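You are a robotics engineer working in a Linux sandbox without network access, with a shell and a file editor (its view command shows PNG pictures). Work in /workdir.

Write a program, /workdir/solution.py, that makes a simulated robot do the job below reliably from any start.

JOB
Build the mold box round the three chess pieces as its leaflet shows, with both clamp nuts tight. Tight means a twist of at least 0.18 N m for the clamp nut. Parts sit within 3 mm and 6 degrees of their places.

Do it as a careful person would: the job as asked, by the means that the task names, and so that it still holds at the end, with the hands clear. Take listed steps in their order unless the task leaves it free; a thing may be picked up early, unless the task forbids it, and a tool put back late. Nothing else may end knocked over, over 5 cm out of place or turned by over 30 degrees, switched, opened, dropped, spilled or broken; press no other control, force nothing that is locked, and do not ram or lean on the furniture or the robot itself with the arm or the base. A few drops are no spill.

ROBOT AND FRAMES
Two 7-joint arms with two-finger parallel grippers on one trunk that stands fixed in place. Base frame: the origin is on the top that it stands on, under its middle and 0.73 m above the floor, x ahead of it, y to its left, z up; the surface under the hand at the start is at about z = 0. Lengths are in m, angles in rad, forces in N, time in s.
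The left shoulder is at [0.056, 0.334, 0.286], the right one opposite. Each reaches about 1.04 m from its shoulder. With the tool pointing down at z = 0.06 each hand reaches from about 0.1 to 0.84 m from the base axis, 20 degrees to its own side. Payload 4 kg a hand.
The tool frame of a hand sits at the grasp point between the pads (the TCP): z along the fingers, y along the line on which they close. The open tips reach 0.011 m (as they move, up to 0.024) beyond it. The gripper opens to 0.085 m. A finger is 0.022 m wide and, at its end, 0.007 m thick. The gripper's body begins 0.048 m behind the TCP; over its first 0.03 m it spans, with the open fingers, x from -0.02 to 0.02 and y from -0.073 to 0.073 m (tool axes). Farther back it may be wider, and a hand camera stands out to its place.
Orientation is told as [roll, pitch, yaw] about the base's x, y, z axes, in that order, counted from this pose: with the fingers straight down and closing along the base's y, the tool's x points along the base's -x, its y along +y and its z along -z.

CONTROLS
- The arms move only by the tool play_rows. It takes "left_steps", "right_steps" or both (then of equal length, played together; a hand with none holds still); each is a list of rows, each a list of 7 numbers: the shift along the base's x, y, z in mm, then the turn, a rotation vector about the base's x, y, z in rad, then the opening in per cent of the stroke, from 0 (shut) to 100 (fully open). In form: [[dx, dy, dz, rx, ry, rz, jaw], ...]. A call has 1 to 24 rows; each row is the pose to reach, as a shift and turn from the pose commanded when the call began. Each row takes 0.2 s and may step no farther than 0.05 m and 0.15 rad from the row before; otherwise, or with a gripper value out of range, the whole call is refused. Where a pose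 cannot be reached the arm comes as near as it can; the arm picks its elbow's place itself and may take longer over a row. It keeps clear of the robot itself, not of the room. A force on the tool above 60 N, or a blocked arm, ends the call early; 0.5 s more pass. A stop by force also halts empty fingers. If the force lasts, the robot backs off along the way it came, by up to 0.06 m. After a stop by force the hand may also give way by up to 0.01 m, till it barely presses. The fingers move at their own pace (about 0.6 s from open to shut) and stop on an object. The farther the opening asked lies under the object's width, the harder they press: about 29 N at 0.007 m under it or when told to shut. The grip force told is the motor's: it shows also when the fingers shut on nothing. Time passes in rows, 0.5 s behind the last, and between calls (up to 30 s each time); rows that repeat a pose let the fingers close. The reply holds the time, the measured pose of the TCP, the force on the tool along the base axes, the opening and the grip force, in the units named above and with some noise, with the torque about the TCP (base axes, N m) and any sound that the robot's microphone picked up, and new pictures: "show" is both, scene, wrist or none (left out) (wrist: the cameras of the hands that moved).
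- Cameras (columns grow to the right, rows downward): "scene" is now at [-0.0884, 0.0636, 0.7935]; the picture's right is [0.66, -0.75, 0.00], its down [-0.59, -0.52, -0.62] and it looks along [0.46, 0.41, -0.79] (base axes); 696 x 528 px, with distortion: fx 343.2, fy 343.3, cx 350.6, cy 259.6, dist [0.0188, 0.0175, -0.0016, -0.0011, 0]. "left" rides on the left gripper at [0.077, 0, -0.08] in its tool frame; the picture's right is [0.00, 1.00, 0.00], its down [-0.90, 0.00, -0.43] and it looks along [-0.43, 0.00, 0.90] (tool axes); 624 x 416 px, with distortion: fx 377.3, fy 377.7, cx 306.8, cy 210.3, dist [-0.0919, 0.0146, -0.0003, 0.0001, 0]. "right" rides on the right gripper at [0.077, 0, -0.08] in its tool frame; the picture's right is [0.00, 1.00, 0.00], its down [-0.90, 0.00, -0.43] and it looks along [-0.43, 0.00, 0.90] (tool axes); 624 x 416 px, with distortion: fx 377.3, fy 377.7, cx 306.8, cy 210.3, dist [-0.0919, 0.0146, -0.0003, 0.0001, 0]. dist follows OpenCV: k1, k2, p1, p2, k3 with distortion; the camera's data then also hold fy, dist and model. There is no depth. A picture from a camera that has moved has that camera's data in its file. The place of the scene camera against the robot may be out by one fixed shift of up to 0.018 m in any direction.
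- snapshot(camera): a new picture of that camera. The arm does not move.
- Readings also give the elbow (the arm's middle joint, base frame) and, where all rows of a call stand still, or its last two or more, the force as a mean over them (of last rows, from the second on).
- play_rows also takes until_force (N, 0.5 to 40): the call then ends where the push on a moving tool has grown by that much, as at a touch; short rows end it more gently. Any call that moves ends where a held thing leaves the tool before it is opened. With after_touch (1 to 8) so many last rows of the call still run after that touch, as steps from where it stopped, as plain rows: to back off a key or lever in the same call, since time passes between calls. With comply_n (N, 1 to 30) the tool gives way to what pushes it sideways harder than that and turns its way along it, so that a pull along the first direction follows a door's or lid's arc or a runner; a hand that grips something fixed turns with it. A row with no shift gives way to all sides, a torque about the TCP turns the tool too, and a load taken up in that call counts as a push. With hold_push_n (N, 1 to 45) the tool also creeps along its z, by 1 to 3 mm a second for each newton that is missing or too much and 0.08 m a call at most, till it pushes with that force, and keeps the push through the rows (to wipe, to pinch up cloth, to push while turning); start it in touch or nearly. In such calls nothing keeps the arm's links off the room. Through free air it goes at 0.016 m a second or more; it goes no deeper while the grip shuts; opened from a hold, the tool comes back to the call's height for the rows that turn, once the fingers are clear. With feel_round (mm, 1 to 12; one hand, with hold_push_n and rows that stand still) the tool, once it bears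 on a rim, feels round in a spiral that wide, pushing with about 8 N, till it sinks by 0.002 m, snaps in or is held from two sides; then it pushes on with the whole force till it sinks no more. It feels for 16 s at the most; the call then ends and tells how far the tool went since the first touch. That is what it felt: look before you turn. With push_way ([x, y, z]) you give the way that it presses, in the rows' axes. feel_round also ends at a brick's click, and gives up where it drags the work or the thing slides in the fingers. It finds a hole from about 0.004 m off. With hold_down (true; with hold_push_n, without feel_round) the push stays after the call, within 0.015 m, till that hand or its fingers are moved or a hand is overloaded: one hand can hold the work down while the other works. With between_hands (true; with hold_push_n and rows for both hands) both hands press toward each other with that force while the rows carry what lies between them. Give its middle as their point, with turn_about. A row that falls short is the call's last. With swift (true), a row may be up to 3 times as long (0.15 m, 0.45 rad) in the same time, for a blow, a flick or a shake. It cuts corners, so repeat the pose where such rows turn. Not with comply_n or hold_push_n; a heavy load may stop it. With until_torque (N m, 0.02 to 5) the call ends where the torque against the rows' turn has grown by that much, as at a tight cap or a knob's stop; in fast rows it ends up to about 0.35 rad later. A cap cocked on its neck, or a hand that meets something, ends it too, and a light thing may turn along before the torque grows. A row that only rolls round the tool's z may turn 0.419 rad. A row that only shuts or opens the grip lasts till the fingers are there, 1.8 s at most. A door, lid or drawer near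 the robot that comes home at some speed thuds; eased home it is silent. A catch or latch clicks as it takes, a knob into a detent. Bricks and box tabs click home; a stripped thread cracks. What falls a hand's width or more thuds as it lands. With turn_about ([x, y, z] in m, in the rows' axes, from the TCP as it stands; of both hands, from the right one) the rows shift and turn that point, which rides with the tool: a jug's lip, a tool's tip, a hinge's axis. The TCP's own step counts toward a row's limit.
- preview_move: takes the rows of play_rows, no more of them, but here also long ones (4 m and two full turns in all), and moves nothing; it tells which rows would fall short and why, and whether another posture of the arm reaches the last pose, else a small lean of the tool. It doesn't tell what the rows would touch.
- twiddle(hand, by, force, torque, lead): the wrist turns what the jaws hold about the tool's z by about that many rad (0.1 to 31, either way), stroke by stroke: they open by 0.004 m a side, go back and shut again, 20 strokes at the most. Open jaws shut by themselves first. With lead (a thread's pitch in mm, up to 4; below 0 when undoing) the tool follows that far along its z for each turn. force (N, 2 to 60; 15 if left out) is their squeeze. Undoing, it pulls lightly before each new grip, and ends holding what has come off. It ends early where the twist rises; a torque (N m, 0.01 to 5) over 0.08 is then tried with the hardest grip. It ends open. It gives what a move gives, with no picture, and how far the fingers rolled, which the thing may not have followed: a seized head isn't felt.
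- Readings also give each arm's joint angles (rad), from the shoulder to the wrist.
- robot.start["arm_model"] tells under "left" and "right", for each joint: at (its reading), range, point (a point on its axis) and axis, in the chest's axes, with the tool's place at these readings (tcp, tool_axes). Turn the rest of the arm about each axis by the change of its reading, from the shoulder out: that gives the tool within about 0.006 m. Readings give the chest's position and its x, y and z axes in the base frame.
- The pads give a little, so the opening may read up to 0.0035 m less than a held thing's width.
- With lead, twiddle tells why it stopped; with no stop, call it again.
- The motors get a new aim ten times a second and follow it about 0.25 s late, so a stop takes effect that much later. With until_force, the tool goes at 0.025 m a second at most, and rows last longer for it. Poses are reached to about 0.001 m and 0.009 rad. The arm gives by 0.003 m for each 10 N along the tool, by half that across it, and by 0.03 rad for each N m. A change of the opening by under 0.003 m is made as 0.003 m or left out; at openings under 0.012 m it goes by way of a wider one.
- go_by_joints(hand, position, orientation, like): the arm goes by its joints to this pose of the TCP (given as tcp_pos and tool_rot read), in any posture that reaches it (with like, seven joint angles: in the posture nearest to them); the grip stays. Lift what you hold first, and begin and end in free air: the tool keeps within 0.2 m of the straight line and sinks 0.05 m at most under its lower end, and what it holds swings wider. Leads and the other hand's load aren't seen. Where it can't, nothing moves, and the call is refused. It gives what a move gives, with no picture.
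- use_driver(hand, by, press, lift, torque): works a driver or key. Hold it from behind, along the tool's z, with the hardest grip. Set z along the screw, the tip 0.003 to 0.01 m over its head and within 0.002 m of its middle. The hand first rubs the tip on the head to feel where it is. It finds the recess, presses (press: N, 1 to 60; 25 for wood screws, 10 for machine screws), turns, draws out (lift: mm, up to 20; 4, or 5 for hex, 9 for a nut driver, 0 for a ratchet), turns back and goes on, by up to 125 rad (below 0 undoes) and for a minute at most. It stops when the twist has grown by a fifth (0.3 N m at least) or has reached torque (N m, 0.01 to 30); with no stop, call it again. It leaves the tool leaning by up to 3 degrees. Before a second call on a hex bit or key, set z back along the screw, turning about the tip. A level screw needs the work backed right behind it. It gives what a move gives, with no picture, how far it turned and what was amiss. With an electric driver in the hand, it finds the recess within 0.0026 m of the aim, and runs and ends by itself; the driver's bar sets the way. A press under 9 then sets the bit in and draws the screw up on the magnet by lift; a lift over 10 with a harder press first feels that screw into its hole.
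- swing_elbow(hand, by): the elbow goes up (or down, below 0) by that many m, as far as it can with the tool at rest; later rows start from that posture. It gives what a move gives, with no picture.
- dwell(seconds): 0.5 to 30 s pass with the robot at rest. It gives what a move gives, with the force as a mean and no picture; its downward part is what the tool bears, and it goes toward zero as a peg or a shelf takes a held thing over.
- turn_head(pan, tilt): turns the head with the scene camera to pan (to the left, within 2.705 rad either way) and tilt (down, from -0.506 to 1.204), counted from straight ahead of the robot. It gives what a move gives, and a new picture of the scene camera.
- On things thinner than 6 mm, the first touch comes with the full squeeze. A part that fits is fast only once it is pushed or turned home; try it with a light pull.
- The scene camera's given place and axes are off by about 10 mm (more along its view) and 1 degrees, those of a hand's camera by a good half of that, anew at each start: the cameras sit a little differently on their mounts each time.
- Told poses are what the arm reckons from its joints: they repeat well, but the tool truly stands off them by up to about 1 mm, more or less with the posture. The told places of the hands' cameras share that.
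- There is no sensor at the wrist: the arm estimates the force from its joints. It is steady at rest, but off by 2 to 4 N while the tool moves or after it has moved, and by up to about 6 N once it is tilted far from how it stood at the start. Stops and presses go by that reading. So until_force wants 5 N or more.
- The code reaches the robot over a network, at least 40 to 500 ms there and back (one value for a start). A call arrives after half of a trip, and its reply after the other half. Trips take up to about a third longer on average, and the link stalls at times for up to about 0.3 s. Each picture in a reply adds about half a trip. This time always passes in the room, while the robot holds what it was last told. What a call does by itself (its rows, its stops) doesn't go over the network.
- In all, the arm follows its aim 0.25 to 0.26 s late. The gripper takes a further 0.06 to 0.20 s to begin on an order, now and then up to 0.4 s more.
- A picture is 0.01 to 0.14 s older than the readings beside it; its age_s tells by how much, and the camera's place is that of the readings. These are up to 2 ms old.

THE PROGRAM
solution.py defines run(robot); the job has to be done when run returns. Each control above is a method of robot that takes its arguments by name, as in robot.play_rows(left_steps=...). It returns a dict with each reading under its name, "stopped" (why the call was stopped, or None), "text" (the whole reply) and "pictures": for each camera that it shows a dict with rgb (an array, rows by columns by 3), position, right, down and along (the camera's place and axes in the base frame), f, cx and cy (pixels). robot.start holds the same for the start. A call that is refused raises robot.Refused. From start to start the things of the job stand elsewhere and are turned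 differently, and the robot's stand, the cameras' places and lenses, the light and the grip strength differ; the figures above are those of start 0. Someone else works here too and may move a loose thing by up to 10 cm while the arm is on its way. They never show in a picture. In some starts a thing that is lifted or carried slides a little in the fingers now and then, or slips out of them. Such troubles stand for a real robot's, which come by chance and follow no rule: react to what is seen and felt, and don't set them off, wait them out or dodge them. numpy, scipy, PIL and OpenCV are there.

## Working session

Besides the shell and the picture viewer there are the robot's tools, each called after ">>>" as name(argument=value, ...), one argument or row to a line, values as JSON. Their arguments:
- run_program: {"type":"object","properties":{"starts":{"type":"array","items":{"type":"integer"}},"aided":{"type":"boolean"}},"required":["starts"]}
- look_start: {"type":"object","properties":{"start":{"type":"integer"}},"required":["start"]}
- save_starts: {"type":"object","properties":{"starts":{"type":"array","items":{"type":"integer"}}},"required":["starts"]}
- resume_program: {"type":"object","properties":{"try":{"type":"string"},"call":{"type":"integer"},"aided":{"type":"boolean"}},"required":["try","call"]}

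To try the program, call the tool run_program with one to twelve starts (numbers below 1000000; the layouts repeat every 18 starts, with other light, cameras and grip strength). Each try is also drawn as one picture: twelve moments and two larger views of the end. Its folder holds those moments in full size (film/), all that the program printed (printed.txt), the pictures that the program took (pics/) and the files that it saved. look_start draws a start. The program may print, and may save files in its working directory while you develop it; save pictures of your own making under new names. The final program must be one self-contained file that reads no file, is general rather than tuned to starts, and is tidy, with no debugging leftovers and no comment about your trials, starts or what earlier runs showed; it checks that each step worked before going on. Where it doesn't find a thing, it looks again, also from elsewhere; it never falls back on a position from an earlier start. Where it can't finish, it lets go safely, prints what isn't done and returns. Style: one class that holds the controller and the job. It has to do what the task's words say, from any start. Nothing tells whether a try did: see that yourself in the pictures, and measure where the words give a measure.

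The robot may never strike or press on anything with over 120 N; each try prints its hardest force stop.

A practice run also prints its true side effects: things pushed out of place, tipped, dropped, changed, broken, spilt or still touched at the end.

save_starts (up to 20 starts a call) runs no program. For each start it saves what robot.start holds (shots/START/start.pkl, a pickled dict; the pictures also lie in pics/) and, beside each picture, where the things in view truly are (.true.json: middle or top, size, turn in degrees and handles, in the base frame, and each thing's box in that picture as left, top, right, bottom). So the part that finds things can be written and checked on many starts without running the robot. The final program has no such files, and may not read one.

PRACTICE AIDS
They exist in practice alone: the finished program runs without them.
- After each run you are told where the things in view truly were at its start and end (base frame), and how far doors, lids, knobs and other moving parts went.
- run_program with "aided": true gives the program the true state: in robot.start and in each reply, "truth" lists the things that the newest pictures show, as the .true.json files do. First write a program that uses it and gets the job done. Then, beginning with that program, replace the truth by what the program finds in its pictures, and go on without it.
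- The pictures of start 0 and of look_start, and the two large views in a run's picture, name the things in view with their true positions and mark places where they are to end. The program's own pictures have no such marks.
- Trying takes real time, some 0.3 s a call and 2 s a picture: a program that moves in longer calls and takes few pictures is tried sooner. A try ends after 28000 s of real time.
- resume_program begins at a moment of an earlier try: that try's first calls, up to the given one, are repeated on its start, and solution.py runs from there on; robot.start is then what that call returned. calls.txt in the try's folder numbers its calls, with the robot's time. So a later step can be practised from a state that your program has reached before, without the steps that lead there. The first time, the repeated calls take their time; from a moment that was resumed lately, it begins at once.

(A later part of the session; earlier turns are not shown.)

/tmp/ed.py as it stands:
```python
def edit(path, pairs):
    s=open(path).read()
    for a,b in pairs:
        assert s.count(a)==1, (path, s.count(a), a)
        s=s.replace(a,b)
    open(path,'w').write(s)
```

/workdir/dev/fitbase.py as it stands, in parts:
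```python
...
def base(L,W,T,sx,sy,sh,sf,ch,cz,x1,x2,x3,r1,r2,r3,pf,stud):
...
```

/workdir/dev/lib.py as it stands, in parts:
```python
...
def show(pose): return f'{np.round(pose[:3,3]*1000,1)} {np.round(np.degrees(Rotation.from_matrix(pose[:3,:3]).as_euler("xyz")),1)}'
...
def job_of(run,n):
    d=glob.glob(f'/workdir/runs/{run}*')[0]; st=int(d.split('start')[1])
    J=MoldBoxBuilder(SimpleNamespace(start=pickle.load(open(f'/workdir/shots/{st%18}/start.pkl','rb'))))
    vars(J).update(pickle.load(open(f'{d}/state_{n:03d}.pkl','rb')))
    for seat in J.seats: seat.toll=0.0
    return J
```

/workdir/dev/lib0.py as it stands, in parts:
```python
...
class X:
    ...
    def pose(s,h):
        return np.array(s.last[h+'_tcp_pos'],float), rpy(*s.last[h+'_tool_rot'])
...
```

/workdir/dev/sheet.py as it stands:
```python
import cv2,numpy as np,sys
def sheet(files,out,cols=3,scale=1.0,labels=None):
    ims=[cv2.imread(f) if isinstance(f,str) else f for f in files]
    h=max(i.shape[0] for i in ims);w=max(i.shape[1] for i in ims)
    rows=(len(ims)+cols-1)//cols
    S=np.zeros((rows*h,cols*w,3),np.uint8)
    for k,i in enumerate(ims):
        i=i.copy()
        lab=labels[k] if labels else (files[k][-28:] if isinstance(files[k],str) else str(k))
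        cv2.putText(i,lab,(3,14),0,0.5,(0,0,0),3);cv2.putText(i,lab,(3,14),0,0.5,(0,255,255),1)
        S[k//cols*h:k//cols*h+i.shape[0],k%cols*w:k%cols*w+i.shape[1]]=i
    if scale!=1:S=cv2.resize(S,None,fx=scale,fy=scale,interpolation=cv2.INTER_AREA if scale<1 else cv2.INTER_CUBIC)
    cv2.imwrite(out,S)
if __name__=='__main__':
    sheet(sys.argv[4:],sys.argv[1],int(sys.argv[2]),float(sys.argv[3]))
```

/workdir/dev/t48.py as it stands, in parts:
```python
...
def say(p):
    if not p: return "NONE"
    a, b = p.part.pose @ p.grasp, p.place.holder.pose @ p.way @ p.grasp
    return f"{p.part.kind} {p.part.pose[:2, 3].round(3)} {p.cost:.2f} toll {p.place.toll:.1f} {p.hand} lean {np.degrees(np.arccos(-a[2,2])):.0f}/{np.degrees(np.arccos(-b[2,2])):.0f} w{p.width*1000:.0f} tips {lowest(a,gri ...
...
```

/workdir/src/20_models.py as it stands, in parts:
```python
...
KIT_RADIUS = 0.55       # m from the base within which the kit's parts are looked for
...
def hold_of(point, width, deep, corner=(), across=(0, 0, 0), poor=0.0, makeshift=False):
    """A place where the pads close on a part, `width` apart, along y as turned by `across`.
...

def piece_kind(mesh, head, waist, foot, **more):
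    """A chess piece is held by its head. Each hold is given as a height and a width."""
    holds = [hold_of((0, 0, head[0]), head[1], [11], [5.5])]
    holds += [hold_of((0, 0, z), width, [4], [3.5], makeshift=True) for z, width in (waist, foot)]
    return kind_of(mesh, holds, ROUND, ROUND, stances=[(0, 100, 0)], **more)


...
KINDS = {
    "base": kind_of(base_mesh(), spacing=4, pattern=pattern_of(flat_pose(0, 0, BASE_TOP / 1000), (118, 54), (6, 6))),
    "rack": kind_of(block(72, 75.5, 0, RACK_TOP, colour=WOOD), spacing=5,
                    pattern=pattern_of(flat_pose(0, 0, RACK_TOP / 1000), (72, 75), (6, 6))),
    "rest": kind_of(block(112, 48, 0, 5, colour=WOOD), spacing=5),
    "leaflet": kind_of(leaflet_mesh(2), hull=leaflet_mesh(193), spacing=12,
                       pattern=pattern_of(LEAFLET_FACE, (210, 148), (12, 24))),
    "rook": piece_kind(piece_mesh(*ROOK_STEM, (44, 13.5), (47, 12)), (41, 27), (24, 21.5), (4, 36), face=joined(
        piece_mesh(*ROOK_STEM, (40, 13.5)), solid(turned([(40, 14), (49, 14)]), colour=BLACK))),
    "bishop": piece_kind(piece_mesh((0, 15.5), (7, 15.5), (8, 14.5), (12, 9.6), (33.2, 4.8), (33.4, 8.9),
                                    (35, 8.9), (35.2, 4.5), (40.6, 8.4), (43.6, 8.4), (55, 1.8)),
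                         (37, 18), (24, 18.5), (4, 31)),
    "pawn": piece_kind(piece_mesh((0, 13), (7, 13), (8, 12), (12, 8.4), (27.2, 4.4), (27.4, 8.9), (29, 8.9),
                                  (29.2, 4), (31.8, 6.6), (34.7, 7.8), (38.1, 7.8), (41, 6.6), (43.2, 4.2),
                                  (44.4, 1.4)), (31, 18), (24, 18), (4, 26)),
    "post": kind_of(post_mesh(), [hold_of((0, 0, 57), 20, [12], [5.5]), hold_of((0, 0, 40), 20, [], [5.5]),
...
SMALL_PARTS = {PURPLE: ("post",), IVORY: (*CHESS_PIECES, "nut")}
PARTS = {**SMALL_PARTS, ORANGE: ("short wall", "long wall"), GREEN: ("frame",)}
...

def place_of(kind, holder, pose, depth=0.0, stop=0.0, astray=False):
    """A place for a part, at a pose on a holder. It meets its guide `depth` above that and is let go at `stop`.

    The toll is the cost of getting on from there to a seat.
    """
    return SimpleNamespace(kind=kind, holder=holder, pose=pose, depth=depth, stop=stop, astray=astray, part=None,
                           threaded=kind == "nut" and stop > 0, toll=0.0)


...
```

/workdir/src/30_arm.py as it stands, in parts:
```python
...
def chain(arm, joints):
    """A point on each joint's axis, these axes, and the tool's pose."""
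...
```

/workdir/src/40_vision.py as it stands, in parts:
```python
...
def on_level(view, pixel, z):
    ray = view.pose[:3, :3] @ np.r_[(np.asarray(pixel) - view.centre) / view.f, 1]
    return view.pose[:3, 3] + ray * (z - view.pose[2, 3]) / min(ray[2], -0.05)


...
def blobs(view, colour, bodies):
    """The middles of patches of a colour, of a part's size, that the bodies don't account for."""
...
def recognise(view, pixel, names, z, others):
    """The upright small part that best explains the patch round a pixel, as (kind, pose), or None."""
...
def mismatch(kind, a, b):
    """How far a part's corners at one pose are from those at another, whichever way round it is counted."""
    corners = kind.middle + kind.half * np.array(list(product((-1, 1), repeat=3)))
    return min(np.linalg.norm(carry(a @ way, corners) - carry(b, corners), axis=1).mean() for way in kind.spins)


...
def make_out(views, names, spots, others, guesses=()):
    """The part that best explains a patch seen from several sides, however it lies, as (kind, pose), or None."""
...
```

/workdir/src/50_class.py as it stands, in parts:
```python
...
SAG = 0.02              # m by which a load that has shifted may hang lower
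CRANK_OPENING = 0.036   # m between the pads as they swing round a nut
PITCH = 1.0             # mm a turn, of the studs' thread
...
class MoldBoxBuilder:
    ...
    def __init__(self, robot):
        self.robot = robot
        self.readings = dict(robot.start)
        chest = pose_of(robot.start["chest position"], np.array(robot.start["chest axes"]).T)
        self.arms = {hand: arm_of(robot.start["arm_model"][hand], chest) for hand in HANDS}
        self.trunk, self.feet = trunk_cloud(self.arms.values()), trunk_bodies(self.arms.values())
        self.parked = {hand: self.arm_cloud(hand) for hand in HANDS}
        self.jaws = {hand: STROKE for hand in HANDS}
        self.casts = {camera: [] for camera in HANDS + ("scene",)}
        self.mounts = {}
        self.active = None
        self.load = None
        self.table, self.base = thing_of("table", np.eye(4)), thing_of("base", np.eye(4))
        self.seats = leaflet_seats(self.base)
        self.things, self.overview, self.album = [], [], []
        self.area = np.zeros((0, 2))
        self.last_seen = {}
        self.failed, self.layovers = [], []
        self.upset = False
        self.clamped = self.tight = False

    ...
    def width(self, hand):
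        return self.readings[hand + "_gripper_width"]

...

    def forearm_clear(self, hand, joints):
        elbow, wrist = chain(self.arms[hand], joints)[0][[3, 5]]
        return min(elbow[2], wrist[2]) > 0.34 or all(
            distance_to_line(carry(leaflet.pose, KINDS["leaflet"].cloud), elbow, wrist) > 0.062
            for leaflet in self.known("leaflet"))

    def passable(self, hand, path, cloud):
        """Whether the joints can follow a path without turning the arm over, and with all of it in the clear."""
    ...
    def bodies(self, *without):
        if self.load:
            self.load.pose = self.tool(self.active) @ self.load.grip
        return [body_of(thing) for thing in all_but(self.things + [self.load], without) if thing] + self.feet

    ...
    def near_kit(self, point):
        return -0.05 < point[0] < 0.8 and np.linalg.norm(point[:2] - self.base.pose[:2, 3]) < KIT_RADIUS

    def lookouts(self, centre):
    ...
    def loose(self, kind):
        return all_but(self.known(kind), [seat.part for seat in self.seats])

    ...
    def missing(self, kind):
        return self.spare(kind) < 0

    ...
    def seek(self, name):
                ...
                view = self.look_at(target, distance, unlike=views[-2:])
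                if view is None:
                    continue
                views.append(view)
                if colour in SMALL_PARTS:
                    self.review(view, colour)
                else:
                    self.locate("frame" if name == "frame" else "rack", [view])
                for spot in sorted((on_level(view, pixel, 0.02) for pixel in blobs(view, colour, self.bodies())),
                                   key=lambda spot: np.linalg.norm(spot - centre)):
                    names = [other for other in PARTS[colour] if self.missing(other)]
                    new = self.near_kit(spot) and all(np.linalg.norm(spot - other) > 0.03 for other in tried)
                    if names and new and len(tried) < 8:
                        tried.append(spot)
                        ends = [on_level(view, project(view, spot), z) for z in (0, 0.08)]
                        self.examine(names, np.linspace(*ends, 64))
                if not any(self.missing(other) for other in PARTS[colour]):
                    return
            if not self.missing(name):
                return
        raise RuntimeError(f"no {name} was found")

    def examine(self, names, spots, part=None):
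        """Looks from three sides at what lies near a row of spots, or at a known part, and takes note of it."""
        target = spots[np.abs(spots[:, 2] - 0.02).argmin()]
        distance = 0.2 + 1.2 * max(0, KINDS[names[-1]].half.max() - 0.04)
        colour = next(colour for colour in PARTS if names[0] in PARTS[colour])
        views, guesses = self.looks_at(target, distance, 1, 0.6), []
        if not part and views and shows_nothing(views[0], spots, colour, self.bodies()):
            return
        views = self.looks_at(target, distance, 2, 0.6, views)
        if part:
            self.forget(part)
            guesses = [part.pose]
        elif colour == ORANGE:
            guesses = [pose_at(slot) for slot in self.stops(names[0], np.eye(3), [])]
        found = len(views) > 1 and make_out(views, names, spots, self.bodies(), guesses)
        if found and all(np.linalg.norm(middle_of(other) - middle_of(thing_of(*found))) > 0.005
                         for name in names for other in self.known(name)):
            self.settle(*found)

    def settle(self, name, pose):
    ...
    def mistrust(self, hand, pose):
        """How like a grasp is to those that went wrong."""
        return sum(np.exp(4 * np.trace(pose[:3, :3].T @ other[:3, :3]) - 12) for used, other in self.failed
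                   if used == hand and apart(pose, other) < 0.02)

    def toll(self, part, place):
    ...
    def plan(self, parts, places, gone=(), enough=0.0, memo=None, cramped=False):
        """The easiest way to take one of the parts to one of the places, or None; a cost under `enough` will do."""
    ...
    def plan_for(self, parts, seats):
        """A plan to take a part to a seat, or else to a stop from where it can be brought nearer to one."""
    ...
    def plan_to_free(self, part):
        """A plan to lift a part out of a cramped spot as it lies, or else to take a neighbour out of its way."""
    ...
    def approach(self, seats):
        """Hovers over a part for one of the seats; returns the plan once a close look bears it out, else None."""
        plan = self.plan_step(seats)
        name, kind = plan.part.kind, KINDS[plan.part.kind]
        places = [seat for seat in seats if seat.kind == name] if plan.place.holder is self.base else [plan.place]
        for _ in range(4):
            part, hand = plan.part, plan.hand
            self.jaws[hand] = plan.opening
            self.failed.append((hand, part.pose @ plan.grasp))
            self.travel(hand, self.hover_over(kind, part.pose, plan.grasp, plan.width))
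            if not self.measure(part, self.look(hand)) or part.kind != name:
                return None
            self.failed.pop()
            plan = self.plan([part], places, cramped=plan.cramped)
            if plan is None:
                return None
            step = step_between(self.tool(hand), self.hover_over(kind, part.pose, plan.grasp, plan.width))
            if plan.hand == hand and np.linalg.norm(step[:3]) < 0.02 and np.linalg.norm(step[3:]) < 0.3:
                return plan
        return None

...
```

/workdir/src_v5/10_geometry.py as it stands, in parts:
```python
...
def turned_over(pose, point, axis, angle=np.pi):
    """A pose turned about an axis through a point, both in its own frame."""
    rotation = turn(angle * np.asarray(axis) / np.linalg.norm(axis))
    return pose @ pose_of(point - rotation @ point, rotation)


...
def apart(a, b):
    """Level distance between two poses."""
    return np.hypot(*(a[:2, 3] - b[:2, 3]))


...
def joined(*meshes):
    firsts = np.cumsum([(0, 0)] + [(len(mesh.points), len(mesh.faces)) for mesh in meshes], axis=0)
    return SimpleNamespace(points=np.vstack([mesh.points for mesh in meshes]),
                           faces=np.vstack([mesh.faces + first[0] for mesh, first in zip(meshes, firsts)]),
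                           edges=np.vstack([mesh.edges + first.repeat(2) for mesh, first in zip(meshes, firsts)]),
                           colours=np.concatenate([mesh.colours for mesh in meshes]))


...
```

```bash
cd /workdir; cat src/30_arm.py; cat dev/lib.py; cat dev/t57.py
```

```text
# ----------------------------------------------------------------------------
# Gripper and arm
# ----------------------------------------------------------------------------

HANDS = ("left", "right")
STROKE = 0.085
CAMERA_AT = np.array([0.077, 0.0, -0.08])
CAMERA_LOOKS = np.array([-0.43, 0.0, 0.903])


def tip_reach(opening):
    """How far the finger tips stand beyond the TCP."""
    return np.sqrt(0.0575 ** 2 - (opening / 2 - 0.0057) ** 2) - 0.033


def gripper_boxes(opening):
    """The gripper as boxes (middle, half size) in the tool frame; the fingers come first."""
    inner, tip = opening * 500, tip_reach(opening) * 1000
    finger = [(11, inner, inner + 7.5, tip - 38, tip), (8, inner + 7, inner + 14, tip - 40, tip - 9),
              (14, inner, inner + 32, tip - 58, tip - 38)]
    spans = [(-x, x, side * a, side * b, low, high) for x, a, b, low, high in finger for side in (-1, 1)]
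    spans += [(-20, 20, -max(66, inner + 32), max(66, inner + 32), -95, min(tip - 58, -40)),
              (-45, 45, -45, 45, -330, -80), (-62, -38, -18, 18, -112, -68),
              (40, 104, -20, 20, -115, -70), (40, 95, -48, 48, -162, -132)]
    spans = np.array(spans).reshape(-1, 3, 2) / 1000
    return spans.mean(2), np.abs(np.diff(spans)[..., 0]) / 2


def finger_mesh(opening):
    middles, halves = (1000 * array[:6] for array in gripper_boxes(opening))
    return joined(*(block(h[0] + 1, h[1] + 0.5, m[2] - h[2], m[2] + h[2] + 1, m[0], m[1], colour=BLACK)
                    for m, h in zip(middles, halves)))


def box_gap(pose, boxes, cloud, within=0.04):
    """The least distance, up to `within`, between points and boxes that ride on a pose."""
    middles, halves = boxes
    points = carry(inverse(pose), cloud)
    near = (points > (middles - halves).min(0) - within) & (points < (middles + halves).max(0) + within)
    beyond = np.abs(points[near.all(1)][:, None] - middles) - halves
    gaps = np.linalg.norm(np.maximum(beyond, 0), axis=2) + np.minimum(beyond.max(2), 0)
    return gaps.min(initial=within)


def lowest(pose, boxes):
    middles, halves = boxes
    return (carry(pose, middles)[:, 2] - halves @ np.abs(pose[2, :3])).min()


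def tool_rotation(yaw, pitch=0.0, roll=0.0):
    return Rotation.from_euler("xyz", (roll, pitch, yaw)).as_matrix() @ TOOL_DOWN


def tool_angles(pose):
    """Roll, pitch and yaw as the robot tells them."""
    return Rotation.from_matrix(pose[:3, :3] @ TOOL_DOWN).as_euler("xyz")


def arm_of(model, chest):
    points = carry(chest, model["point"])
    axes = np.array(model["axis"]) @ chest[:3, :3].T
    tool = chest @ pose_of(model["tcp"], Rotation.from_matrix(np.array(model["tool_axes"]).T).as_matrix())
    return SimpleNamespace(at=np.array(model["at"]), limits=np.array(model["range"]), points=points,
                           axes=axes / np.linalg.norm(axes, axis=1)[:, None], tool=tool, shoulder=points[1])


def chain(arm, joints):
    """A point on each joint's axis, these axes, and the tool's pose."""
    rotation, shift, points, axes = np.eye(3), np.zeros(3), [], []
    for point, axis, angle in zip(arm.points, arm.axes, joints - arm.at):
        points.append(rotation @ point + shift)
        axes.append(rotation @ axis)
        rotation = rotation @ turn(axis * angle)
        shift = points[-1] - rotation @ point
    return np.array(points), np.array(axes), pose_of(shift, rotation) @ arm.tool


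def follow(arm, joints, pose, rounds, mobility=np.ones(7)):
    """The joints that reach a pose by the least motion, or None."""
    for _ in range(rounds):
        points, axes, tool = chain(arm, joints)
        error = np.r_[pose[:3, 3] - tool[:3, 3], cv2.Rodrigues(pose[:3, :3] @ tool[:3, :3].T)[0][:, 0]]
        if np.abs(error).max() < 0.001:
            return joints
        jacobian = np.c_[np.cross(axes, tool[:3, 3] - points), axes].T * mobility
        step = jacobian.T @ np.linalg.solve(jacobian @ jacobian.T + 1e-4 * np.eye(6), error)
        joints = joints + step * min(1, 0.6 / np.abs(step).max())
    return None


def slack(arm, joints):
    """How far the joints are from their ends; a nearly straight elbow counts as an end."""
    if joints is None:
        return -1.0
    return min((joints - arm.limits[:, 0]).min(), (arm.limits[:, 1] - joints).min(), (joints[3] - 0.2) / 2)


def upright_posture(arm, pose):
    """The joints for a pose with the elbow up, or None."""
    wrist = pose[:3, 3] - pose[:3, 2] * np.linalg.norm(arm.points[5] - arm.tool[:3, 3]) - arm.shoulder
    if not 0.235 < np.linalg.norm(wrist) < 0.735:
        return None
    bearing, way = np.arctan2(wrist[1], wrist[0]), np.sign(arm.axes[0, 2])
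    seed = [way * bearing, 0.6, 0, 1.6, 0, 0.95, np.pi - way * (bearing - tool_angles(pose)[2])]
    joints = follow(arm, np.array(seed), pose, 25, np.array([1, 1, 0, 1, 1, 1, 1]))
    return None if joints is None else (joints + np.pi) % (2 * np.pi) - np.pi


def route(start, goal, height, extra_turn, pivot=None):
    """Poses up to a height, across (straight, or round a pivot) and down to the goal."""
    first, last = tool_angles(start), tool_angles(goal)
    last[2] = first[2] + (last[2] - first[2] + np.pi) % (2 * np.pi) - np.pi + extra_turn
    a, b = (np.r_[pose[:2, 3], max(height, pose[2, 3])] for pose in (start, goal))
    path = line(start, pose_of(a, start[:3, :3]))
    count = int(max(np.linalg.norm(b - a) / 0.012, np.abs(last - first).max() / 0.06)) + 1
    for t in np.arange(1, count + 1) / count:
        at = a + t * (b - a)
        if pivot is not None:
            u, v = (complex(*(end[:2] - pivot[:2])) for end in (a, b))
            spot = np.exp(np.log(u) + t * (np.log(v) - np.log(u)))
            at[:2] = pivot[:2] + [spot.real, spot.imag]
        path.append(pose_of(at, tool_rotation(*(first + t * (last - first))[::-1])))
    return path + line(path[-1], goal)[1:]


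def between(a, b, t):
    rotation = turn(t * turn_vector(b[:3, :3] @ a[:3, :3].T)) @ a[:3, :3]
    return pose_of(a[:3, 3] + t * (b[:3, 3] - a[:3, 3]), rotation)


def step_between(a, b):
    """The shift and the turn from one pose to another, in base axes."""
    return np.r_[b[:3, 3] - a[:3, 3], turn_vector(b[:3, :3] @ a[:3, :3].T)]


def line(start, goal):
    step = step_between(start, goal)
    count = int(max(np.linalg.norm(step[:3]) / 0.012, np.linalg.norm(step[3:]) / 0.06)) + 1
    return [between(start, goal, t) for t in np.arange(count + 1) / count]


def paced(path, stride, eased):
    """One pose per row along a path, at most `stride` m and 0.125 rad apart."""
    steps = np.array([step_between(a, b) for a, b in zip(path, path[1:])])
    cost = np.maximum(np.linalg.norm(steps[:, :3], axis=1) / stride, np.linalg.norm(steps[:, 3:], axis=1) / 0.125)
    marks = np.r_[0, np.cumsum(cost + 1e-6)]
    speeds = np.ones(int(np.ceil(marks[-1])))
    if eased:
        speeds = np.r_[0.4, speeds, 0.4]
    places = np.interp(np.cumsum(speeds) / speeds.sum() * marks[-1], marks, np.arange(len(path)))
    lows = np.minimum(places.astype(int), len(path) - 2)
    return [between(path[k], path[k + 1], at - k) for k, at in zip(lows, places)]


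def rod(a, b, radius):
    """Points on a rod with round ends."""
    k = np.arange(100) + 0.5
    ring = np.sqrt(1 - (1 - k / 50) ** 2)
    ball = radius * np.c_[ring * np.cos(2.4 * k), ring * np.sin(2.4 * k), 1 - k / 50]
    return (np.linspace(a, b, int(np.linalg.norm(np.subtract(a, b)) / 0.03) + 2)[:, None] + ball).reshape(-1, 3)


def trunk_cloud(arms):
    """Points on the trunk, the mast and the arms' columns."""
    return np.vstack([rod((0, 0, 0), (0, 0, 0.3), 0.055), rod((-0.05, 0, 0.3), (-0.05, 0, 0.8), 0.04)]
                     + [rod(arm.points[0] * [1, 1, 0], arm.shoulder, 0.064) for arm in arms])


def trunk_bodies(arms):
    """The parts of the robot that stand on the table and can hide things."""
    feet = [(0, 0, 100)] + [(*1000 * arm.points[0, :2], 350) for arm in arms]
    return [(solid(turned([(0, 50), (top, 50)], x, y, 12), colour=WHITE), np.eye(4)) for x, y, top in feet]


def aimed_tool(target, distance, yaw, slant):
    """The tool's pose when its camera has the target a little above the middle of its picture."""
    sight = np.array([-0.3, 0.0, 0.954])
    rotation = tool_rotation(yaw, 0.305 - slant)
    return pose_of(target - rotation @ (distance * sight + CAMERA_AT), rotation)


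@cache
def grasps_of(name, cramped):
    """All ways to hold a kind: the tool's poses in its frame, the widths held, how poor each is, and the boxes."""
    kind, found = KINDS[name], {}
    holds = [hold for hold in kind.holds if cramped or not hold.makeshift]
    for hold, roll, flip in product(holds, np.radians(np.arange(0, 360, 10)), (0, np.pi)):
        rotation, boxes = hold.across @ tool_rotation(0, roll) @ turn((0, 0, flip)), gripper_boxes(hold.width)
        for depth, side in hold.bites:
            pose = pose_of(hold.point - rotation @ (side, 0, tip_reach(hold.width) - depth), rotation)
            if box_gap(pose, boxes, kind.cloud) > -0.0012 and lowest(pose, boxes) > kind.floor:
                poor = hold.poor + (0.75 - 80 * depth if side else 0)
                for spun in kind.spins @ pose:
                    found[(spun.round(4) + 0.0).tobytes()] = (spun, hold.width, poor, *boxes)
    poses, widths, poor, middles, halves = map(np.array, zip(*found.values()))
    return SimpleNamespace(poses=poses, widths=widths, poor=poor, middles=middles, halves=halves,
                           room=kind.room / 2 if cramped else kind.room, skim=kind.skim)


def leans_of(grasps, pose, floor, most_lean, most_cant):
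    """For a part at a pose: how far the tool leans in each grasp, and infinite where it would be too low or too flat.

    The cant is the slope of the line on which the fingers close.
    """
    rows = pose[2] @ grasps.poses
    lows = (grasps.middles @ rows[:, :3, None] - grasps.halves @ np.abs(rows[:, :3, None]))[..., 0] + rows[:, 3:]
    lean, cant = np.arccos(np.clip(-rows[:, 2], -1, 1)), np.abs(rows[:, 1])
    clear = (lows[:, :4].min(1) > floor + grasps.skim) & (lows[:, 4:].min(1) > 0.006)
    return np.where(clear & (lean < most_lean) & (cant < most_cant), lean + 2 * cant, np.inf)
import glob,json,pickle,sys,time
sys.path.insert(0,'/workdir/dev')
exec(''.join(open(f).read() for f in sorted(glob.glob('/workdir/src/*.py'))))
from sheet import sheet
np.set_printoptions(precision=4,suppress=True,linewidth=200)
def load_pic(path):
    p=json.load(open(path[:-4]+'.json')); p['rgb']=cv2.imread(path)[...,::-1].copy(); return p
def draw(view,bodies,others=(),scale=2,crop=False,size=400):
    os_=[outline(view,m,p,list(others)) for m,p in bodies]
    px=np.vstack([o.pixels for o in os_]+[np.zeros((0,2))])
    im=np.clip(view.rgb[...,::-1],0,255).astype('u1')
    if crop and len(px):
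        c=(px.max(0)+px.min(0))/2; s=max(40,np.ptp(px,axis=0).max()*0.6); scale=size/2/s
        im=cv2.warpAffine(im,np.array([[scale,0,size/2-c[0]*scale],[0,scale,size/2-c[1]*scale]]),(size,size),flags=cv2.INTER_CUBIC); px=(px-c)*scale+size/2
    else:
        im=cv2.resize(im,None,fx=scale,fy=scale,interpolation=cv2.INTER_CUBIC); px=(px+0.5)*scale-0.5
    for p in px: cv2.circle(im,tuple(np.round(p).astype(int)),1 if scale>1.3 else 0,(0,0,255),-1)
    return im
def show(pose): return f'{np.round(pose[:3,3]*1000,1)} {np.round(np.degrees(Rotation.from_matrix(pose[:3,:3]).as_euler("xyz")),1)}'
def load_view(path):
    p=load_pic(path); return view_of(p,colour_cast(p['rgb']))
def load_looks(run):
    """views with the job's state at each look of a run"""
    run=glob.glob(f'/workdir/runs/{run}*')[0]
    out=[]; f=open(f'{run}/looks.pkl','rb')
    pics={p[:-5]+'.png':json.load(open(p))['position'] for p in sorted(glob.glob(f'{run}/pics/*.json')) if 'true' not in p}
    used=set()
    while True:
        try: s=pickle.load(f)
        except EOFError: break
        c=[p for p,q in pics.items() if np.abs(np.array(q)-s['told'][:3,3]).max()<1e-6 and s['camera'] in p.split('/')[-1]]
        s['file']=([p for p in c if p not in used and '/000_' not in p] or c)[0]; used.add(s['file']); out.append(s)
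    return out
def view_at(s):
    v=view_of(load_pic(s['file']),s['cast']); v.pose=s['pose']; v.camera=s['camera']; v.yaw=0
    assert np.abs(v.told-s['told']).max()<1e-3
    if s['camera'] in HANDS: v.fingers=[(finger_mesh(s['width']),s['tool'])]
    return v
def job_at(s,start=7):
    J=MoldBoxBuilder(SimpleNamespace(start=pickle.load(open(f'/workdir/shots/{start%18}/start.pkl','rb'))))
    J.things=[SimpleNamespace(**{'astray':False,'doubts':0,**t}) for t in s['things']]; b=J.known('base')
    if b: J.base.pose=b[0].pose; J.things=[J.base]+all_but(J.things,b)
    J.mounts={h:np.eye(4) for h in HANDS}
    J.parked={h:np.vstack([rod(J.arms[h].shoulder,J.arms[h].shoulder+[0,0,0.4],0.07),rod(J.resting_pose(h,1.6*g,0.27,0)[:3,3]+[0,0,0.08],J.resting_pose(h,1.6*g,0.27,0)[:3,3]+[0,0,0.3],0.11)]) for h,g in zip(HANDS,(1,-1))}
    if b: J.area=np.vstack([carry(t.pose,KINDS[t.kind].mesh.points)[:,:2] for t in J.things if t.kind!='leaflet'])
    for seat in J.seats:
        seat.part=next((t for t in J.known(seat.kind) if np.linalg.norm(t.pose[:3,3]-pose_at(seat)[:3,3])<0.003),None)
    if s['camera'] in HANDS:
        h=s['camera']; J.active=h; J.load=s['load'] and SimpleNamespace(**{'astray':False,**s['load']})
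        J.readings[h+'_tcp_pos']=s['tool'][:3,3]; J.readings[h+'_tool_rot']=tool_angles(s['tool']); J.readings[h+'_gripper_width']=s['width']
    return J
def job_of(run,n):
    d=glob.glob(f'/workdir/runs/{run}*')[0]; st=int(d.split('start')[1])
    J=MoldBoxBuilder(SimpleNamespace(start=pickle.load(open(f'/workdir/shots/{st%18}/start.pkl','rb'))))
    vars(J).update(pickle.load(open(f'{d}/state_{n:03d}.pkl','rb')))
    for seat in J.seats: seat.toll=0.0
    return J
import sys,re; sys.path.insert(0,'/workdir/dev')
from lib import *
J=MoldBoxBuilder(SimpleNamespace(start=pickle.load(open('/workdir/shots/0/start.pkl','rb'))))
MAST=np.linspace((-0.05,0,0.3),(-0.05,0,0.8),17); rows=[]
for f in sorted(glob.glob('/workdir/runs/0[23]*/printed.txt')):
    lines=open(f).read().split('\n')
    for i,l in enumerate(lines):
        m=re.search(r'^\[ *(\d+).*travel (\w+) \[(.*?)\] \[(.*?)\] J \[(.*?)\]',l)
        if m:
            h=m[2]; p,a,q=(np.array(m[k].split(),float) for k in (3,4,5)); pose=pose_of(p,tool_rotation(*a[::-1]))
            if abs(p[1])>0.45 or p[0]>0.35: continue
            e,w=chain(J.arms[h],q)[0][[3,5]]; u=upright_posture(J.arms[h],pose)
            du=distance_to_line(MAST,*chain(J.arms[h],u)[0][[3,5]]) if u is not None else 9
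            rows.append((du,distance_to_line(MAST,e,w),f.split('/')[-2],m[1],h,p,q[:3],lines[i+1].split(']',1)[-1][:24]))
for r in sorted(rows,key=lambda r:r[0])[:30]: print('%.3f %.3f'%r[:2],*r[2:])
print('actual least',np.sort([r[1] for r in rows])[:20].round(3))
print('picks',[(round(r[0],3),r[2][9:]) for r in sorted(rows,key=lambda r:r[0]) if 'measure' in r[-1] or 'shows' in r[-1]][:15])
```

```bash
cd /workdir; cp -r src src_v6; grep -n "def turned_over" -A8 src/10_geometry.py; cat > /tmp/e1.py <<'EOF'
exec(open('/workdir/dev/ed.py').read())
edit('/workdir/src/50_class.py',[
('''        self.area = np.zeros((0, 2))
''','''        self.area, self.radius = np.zeros((0, 2)), KIT_RADIUS
'''),
('''    def forearm_clear(self, hand, joints):
        elbow, wrist = chain(self.arms[hand], joints)[0][[3, 5]]
        return min(''','''    def forearm_clear(self, hand, joints):
        """Whether the forearm keeps off the leaflets and does not reach round the mast."""
        points, _, tool = chain(self.arms[hand], joints)
        elbow, wrist = points[[3, 5]]
        if any(x < 0 and y * points[0, 1] < 0 for x, y, _ in (wrist, tool[:3, 3])):
            return False
        return min('''),
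('''self.base.pose[:2, 3]) < KIT_RADIUS
''','''self.base.pose[:2, 3]) < self.radius
'''),
('''                for spot in sorted((on_level(view, pixel, 0.02) for pixel in blobs(view, colour, self.bodies())),
                                   key=lambda spot: np.linalg.norm(spot - centre)):
                    names = [other for other in PARTS[colour] if self.missing(other)]
                    new = self.near_kit(spot) and all(np.linalg.norm(spot - other) > 0.03 for other in tried)
                    if names and new and len(tried) < 8:
                        tried.append(spot)
''','''                for spot in self.leads(view, colour, target, tried)[:2]:
                    names = [other for other in PARTS[colour] if self.missing(other)]
                    if names:
                        tried.append(spot)
'''),
('''        raise RuntimeError(f"no {name} was found")
''','''        self.radius += KIT_RADIUS / 2
        raise RuntimeError(f"no {name} was found")

    def leads(self, view, colour, target, tried):
        """Untried spots where a picture has a patch of a colour; first those that look like a part, and the nearest."""
        found = []
        for pixel in blobs(view, colour, self.bodies()):
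            spot = on_level(view, pixel, 0.02)
            if self.near_kit(spot) and all(np.linalg.norm(spot - other) > 0.03 for other in tried):
                plain = recognise(view, pixel, SMALL_PARTS.get(colour, ()), 0.0, self.bodies())
                found.append((np.linalg.norm(spot - target) + (plain is None), spot))
        return [spot for _, spot in sorted(found, key=lambda lead: lead[0])]
'''),
('''        found = len(views) > 1 and make_out(views, names, spots, self.bodies(), guesses)
''','''        found = len(views) > 1 and make_out(views, names, spots, self.bodies(), guesses)
        if found and found[0] == "short wall":
            found = found[0], min((found[1], quarter_turned(found[1])), key=lambda pose: (
                mismatch(KINDS[part.kind], pose, part.pose) if part else -abs(pose[2, 2])))
'''),
('''        """How like a grasp is to those that went wrong."""
        return sum(np.exp(4 * np.trace(pose[:3, :3].T @ other[:3, :3]) - 12) for used, other in self.failed
                   if used == hand and apart(pose, other) < 0.02)
''','''        """How like a grasp is to those that went wrong, in the side it comes from and in the turn of the hand."""
        return sum(0.5 * np.exp(10 * pose[:3, 2] @ other[:3, 2] - 10)
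                   + (used == hand) * np.exp(4 * np.trace(pose[:3, :3].T @ other[:3, :3]) - 12)
                   for used, other in self.failed if apart(pose, other) < 0.02)
'''),
('''        self.failed.pop()
        part.pose = part.pose @ plan.twist
''','''        self.failed.pop()
        if part.kind == "short wall" and (self.width(hand) > ALL_BUT_SQUARE) != (plan.width > ALL_BUT_SQUARE):
            part.pose = quarter_turned(part.pose)
            self.things.append(part)
            raise RuntimeError("the short wall lies the other way round")
        part.pose = part.pose @ plan.twist
'''),
('''CRANK_OPENING = 0.036 ''','''ALL_BUT_SQUARE = 0.0614 # m between the pads: a short wall's height reads more than this, its width less
CRANK_OPENING = 0.036 '''),
])
edit('/workdir/src/20_models.py',[
('''def place_of(kind, holder''','''def quarter_turned(pose):
    """A short wall is all but square, and looks the same at this other pose."""
    return turned_over(pose, KINDS["short wall"].middle, (0, 1, 0), np.pi / 2)


def place_of(kind, holder'''),
('''def piece_kind(mesh, head, waist, foot, **more):
    """A chess piece is held by its head. Each hold is given as a height and a width."""
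    holds = [hold_of((0, 0, head[0]), head[1], [11], [5.5])]
''','''def piece_kind(mesh, length, head, waist, foot, **more):
    """A chess piece is held by its head. Each hold is given as a height and a width."""
    holds = [hold_of((0, 0, head[0]), head[1], [11], [5.5]),
             hold_of((0, 0, length / 2), length, [4], [3.5], (90, 0, 0), 1, makeshift=True)]
'''),
('''(47, 12)), (41, 27), (24, 21.5), (4, 36), face=joined(
        piece_mesh''','''(47, 12)), 49, (41, 27), (24, 21.5), (4, 36), face=joined(
        piece_mesh'''),
('''                         (37, 18), (24, 18.5), (4, 31)),''','''                         55, (37, 18), (24, 18.5), (4, 31)),'''),
('''(44.4, 1.4)), (31, 18)''','''(44.4, 1.4)), 44.4, (31, 18)'''),
])
EOF
python3 /tmp/e1.py; cat dev/t46.py; cat v/t46_before.txt | tail -15; grep -n "TROUBLE" runs/033_start130*/printed.txt | head; ls runs/033_start130*/state_* | tail -3
```

```text
47:def turned_over(pose, point, axis, angle=np.pi):
48-    """A pose turned about an axis through a point, both in its own frame."""
49-    rotation = turn(angle * np.asarray(axis) / np.linalg.norm(axis))
50-    return pose @ pose_of(point - rotation @ point, rotation)
51-
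52-
53-def levelled(pose, z=None):
54-    return flat_pose(*pose[:2, 3], pose[2, 3] if z is None else z, yaw_of(pose))
55-
from lib import *
from t48 import say
import os
from multiprocessing import Pool
RUNS=['029_start72','029_start73','029_start75','029_start76','029_start78','029_start80','029_start81','029_start82','029_start83','029_start84','029_start85','029_start87','026_start38','026_start41','026_start43']
def surveyed(run):
    for f in sorted(glob.glob(f'/workdir/runs/{run}/state_*.pkl')):
        J=job_of(run,int(f[-7:-4]))
        if len(J.area): return J
def case(i):
    rng=np.random.default_rng(i); J=surveyed(RUNS[i%len(RUNS)]); name=NAMES[rng.integers(len(NAMES))]; kind=KINDS[name]
    if not J.loose(name): return None
    # earlier steps done
    for seat in J.seats:
        if seat.kind==name: break
        if J.loose(seat.kind): seat.part=J.loose(seat.kind)[0]; seat.part.pose=pose_at(seat)
    part=J.loose(name)[rng.integers(len(J.loose(name)))]; J.things=all_but(J.things,[part]); cloud=J.cloud(); home=part.pose[:3,3]*[1,1,0]
    for _ in range(2000):
        lean=name in('post','long wall','short wall') and rng.random()<0.5
        tilt={'rook':95.6,'bishop':101,'pawn':100,'post':90,'nut':rng.choice([0,180,90])}.get(name,90)-(rng.uniform(12,35) if lean else 0)
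        R=turn((0,0,rng.uniform(0,6.28)))@turn((np.radians(tilt),0,0))@turn((0,0,0 if 'wall' in name else rng.integers(4)*np.pi/2))
        a=rng.uniform(0,6.28); d=np.array([np.cos(a),np.sin(a),0]); pose=None
        for s in np.arange(0,0.16,0.001):
            p=resting(kind,R,home+d*(0.11*('wall' in name))+(-d*(s-0.06) if 'wall' in name else d*s))
            pts=carry(p,kind.cloud); near=cloud[np.linalg.norm(cloud-pts.mean(0),axis=1)<0.08]
            g=KDTree(near).query(pts)[0].min() if len(near) else 1
            if g<0.0025: break
            pose=p
        else: pose=None if lean or rng.random()<0.9 else pose
        if pose is None: continue
        if lean:
            q=pts[KDTree(near).query(pts)[0].argmin()] if len(near) else None; low=pts[pts[:,2]<0.001].mean(0); mid=pts.mean(0)
            if q is None or (q-mid)[:2]@(mid-low)[:2]<0 or q[2]>0.024: continue
        break
    else: return None
    J.settle(name,pose); part=J.things[-1]; seats=[s for s in J.seats if s.kind==name and not s.part]
    t=time.time()
    try: p=J.plan_for([part],seats) or J.plan_to_free(part)
    except RuntimeError: p=None
    return f'{i} {RUNS[i%len(RUNS)][9:]} {name} {show(pose)} {say(p)} {time.time()-t:.0f}s'
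if __name__=='__main__':
    NAMES=sys.argv[1].split(','); ids=range(int(sys.argv[2])) if ',' not in sys.argv[2] else [int(x) for x in sys.argv[2].split(',') if x]
    with Pool(2) as P:
        for r in P.imap(case,ids):
            if r: print(r,flush=True)
105 72 rook [288.6 238.7  18.7] [-95.6  -0.  176.7] rook [0.289 0.239] 3.77 toll 0.8 left lean 36/60 w27 tips 7.1  -> table [0.224 0.668 0.   ] tilt 0 yaw 0 1s
106 73 bishop [408.7 222.4  16.7] [101.    0.   44.2] bishop [0.409 0.222] 1.81 toll 0.0 left lean 1/1 w31 tips 12.4 CRAMPED -> table [0.469 0.174 0.017] tilt 101 yaw -16 8s
107 75 rook [380.4 216.8  18.7] [-180.    84.4  -98.1] rook [0.38  0.217] 3.74 toll 0.7 left lean 36/60 w27 tips 7.1  -> table [0.182 0.74  0.   ] tilt 0 yaw 0 2s
108 76 rook [214.8 420.2  18.7] [  95.6    0.  -132.5] rook [0.215 0.42 ] 3.07 toll 0.0 left lean 20/20 w36 tips 5.4 CRAMPED -> table [0.173 0.779 0.019] tilt 96 yaw -72 9s
109 78 bishop [360.6 -44.9  16.7] [ 180.   -79.  -147.2] bishop [ 0.361 -0.045] 7.97 toll 5.2 right lean 1/0 w18 tips 3.8  -> table [0.201 0.311 0.017] tilt 100 yaw -120 4s
110 80 bishop [ 463.9 -134.1   16.7] [-180.    79.    45.3] bishop [ 0.464 -0.134] 0.91 toll 0.0 right lean 1/1 w31 tips 11.7 CRAMPED -> table [0.238 0.222 0.017] tilt 101 yaw -135 8s
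111 81 bishop [ 243.1 -288.2   16.7] [ 101.     0.  -173.3] bishop [ 0.243 -0.288] 5.67 toll 4.3 left lean 1/0 w18 tips 4.0  -> table [ 0.202 -0.166  0.017] tilt 100 yaw -0 6s
112 82 rook [ 385.1 -181.7   18.7] [-95.6   0.  123.7] rook [ 0.385 -0.182] 4.92 toll 3.8 right lean 4/0 w27 tips 2.9  -> table [ 0.339 -0.223  0.021] tilt 100 yaw 120 9s
113 83 rook [234.4 -89.9  18.7] [-180.    84.4   89.4] rook [ 0.234 -0.09 ] 4.79 toll 1.0 left lean 36/60 w27 tips 0.7  -> table [ 0.231 -0.164  0.   ] tilt 0 yaw 0 1s
114 84 rook [ 258.8 -192.7   18.7] [-95.6  -0.   52.2] rook [ 0.259 -0.193] 1.26 toll 0.0 left lean 4/4 w36 tips 13.5 CRAMPED -> table [ 0.308 -0.205  0.019] tilt 96 yaw 172 9s
115 85 bishop [239.8  83.4  16.7] [180.  -79.  127.2] bishop [0.24  0.083] 6.78 toll 5.4 right lean 1/0 w18 tips 3.8  -> table [0.141 0.198 0.017] tilt 100 yaw 180 6s
116 87 rook [367.7 159.6  18.7] [ 95.6   0.  -44.5] rook [0.368 0.16 ] 1.05 toll 0.0 right lean 4/4 w36 tips 13.5 CRAMPED -> table [0.267 0.163 0.019] tilt 96 yaw -104 13s
117 38 rook [ 34.4 -47.7  18.7] [95.6  0.  56.8] rook [ 0.034 -0.048] 3.39 toll 0.6 left lean 56/40 w27 tips 7.1  -> table [ 0.185 -0.075  0.   ] tilt 0 yaw 0 2s
118 41 bishop [387.3 -80.3  16.7] [ 180.   -79.  -112.6] bishop [ 0.387 -0.08 ] 4.76 toll 1.0 left lean 41/60 w18 tips 1.9  -> table [ 0.166 -0.135  0.   ] tilt 0 yaw 0 1s
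119 43 bishop [ 511.3 -229.    16.7] [-101.     0.    83.4] bishop [ 0.511 -0.229] 3.85 toll 0.8 left lean 51/50 w18 tips 1.9  -> table [ 0.123 -0.086  0.   ] tilt 0 yaw 0 1s
113:[139 t387 c43 w370] TROUBLE RuntimeError('the pawn slipped out of the fingers')
134:[166 t449 c54 w428] TROUBLE RuntimeError('there is no way to take the pawn')
148:[177 t478 c62 w461] TROUBLE RuntimeError('there is no way to take the pawn')
162:[188 t507 c70 w491] TROUBLE RuntimeError('there is no way to take the pawn')
176:[200 t537 c77 w523] TROUBLE RuntimeError('there is no way to take the pawn')
runs/033_start130/state_188.pkl
runs/033_start130/state_191.pkl
runs/033_start130/state_200.pkl
```

```bash
cd /workdir; grep NONE v/t46_before.txt; cat > dev/t58.py <<'EOF'
from lib import *
from t48 import say
import os
for f in sorted(glob.glob('/workdir/runs/033_start130/state_*.pkl')):
    n=int(f[-7:-4])
    if n<139: continue
    J=job_of('033_start130',n)
    ps=[p for p in J.loose('pawn') if p.astray]
    if not ps: continue
    t=time.time(); seats=[s for s in J.seats if s.kind=='pawn']
    p=J.plan_for(ps,seats) or J.plan_to_free(ps[0])
    print(n,show(ps[0].pose),say(p),round(time.time()-t))
EOF
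cd dev; python3 t58.py; ids=$(grep NONE ../v/t46_before.txt | cut -d' ' -f1 | tr '\n' ','); python3 t46.py rook,bishop,pawn $ids
```

```text
22 82 pawn [  83.6 -257.1   14.4] [-180.    80.   161.7] NONE 6s
34 78 rook [ 556.9 -305.6   18.7] [ 95.6   0.  -76.3] NONE 7s
41 87 bishop [ 208.2 -333.7   16.7] [-101.     0.    96.3] NONE 9s
56 87 bishop [ 119.  -296.4   16.7] [101.    0.   93.9] NONE 8s
94 78 rook [ 496.8 -314.6   18.7] [-95.6  -0.  -85.7] NONE 7s
96 81 pawn [  76.4 -254.1   14.4] [100.    0.  -95.9] NONE 6s
166 [265.3 512.5  14.1] [180.  -80.4  93.7] pawn [0.265 0.513] 4.58 toll 0.0 left lean 11/11 w44 tips 0.3 CRAMPED -> table [0.419 0.3   0.014] tilt 100 yaw -86 10
177 [265.3 512.5  13.9] [-180.   -80.7   93.8] pawn [0.265 0.512] 4.40 toll 0.0 left lean 11/11 w44 tips 0.5 CRAMPED -> table [0.419 0.3   0.014] tilt 99 yaw -86 8
188 [265.3 512.5  13.9] [180.  -80.8  93.5] pawn [0.265 0.513] 4.57 toll 0.0 left lean 10/10 w44 tips 0.6 CRAMPED -> table [0.419 0.3   0.014] tilt 99 yaw -87 9
200 [265.4 512.7  14. ] [-180.   -80.5   93.8] pawn [0.265 0.513] 4.56 toll 0.0 left lean 11/11 w44 tips 0.4 CRAMPED -> table [0.419 0.3   0.014] tilt 99 yaw -86 9
22 82 pawn [  83.6 -257.1   14.4] [-180.    80.   161.7] pawn [ 0.084 -0.257] 5.19 toll 0.0 left lean 31/31 w44 tips 0.6 CRAMPED -> table [ 0.374 -0.248  0.014] tilt 100 yaw 72 8s
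34 78 rook [ 556.9 -305.6   18.7] [ 95.6   0.  -76.3] rook [ 0.557 -0.306] 4.17 toll 0.0 right lean 26/26 w49 tips 2.3 CRAMPED -> table [0.192 0.329 0.019] tilt 96 yaw 14 12s
41 87 bishop [ 208.2 -333.7   16.7] [-101.     0.    96.3] NONE 8s
56 87 bishop [ 119.  -296.4   16.7] [101.    0.   93.9] NONE 9s
94 78 rook [ 496.8 -314.6   18.7] [-95.6  -0.  -85.7] rook [ 0.497 -0.315] 3.95 toll 0.0 right lean 30/30 w49 tips 4.3 CRAMPED -> table [0.234 0.347 0.019] tilt 96 yaw -146 11s
96 81 pawn [  76.4 -254.1   14.4] [100.    0.  -95.9] NONE 7s
```

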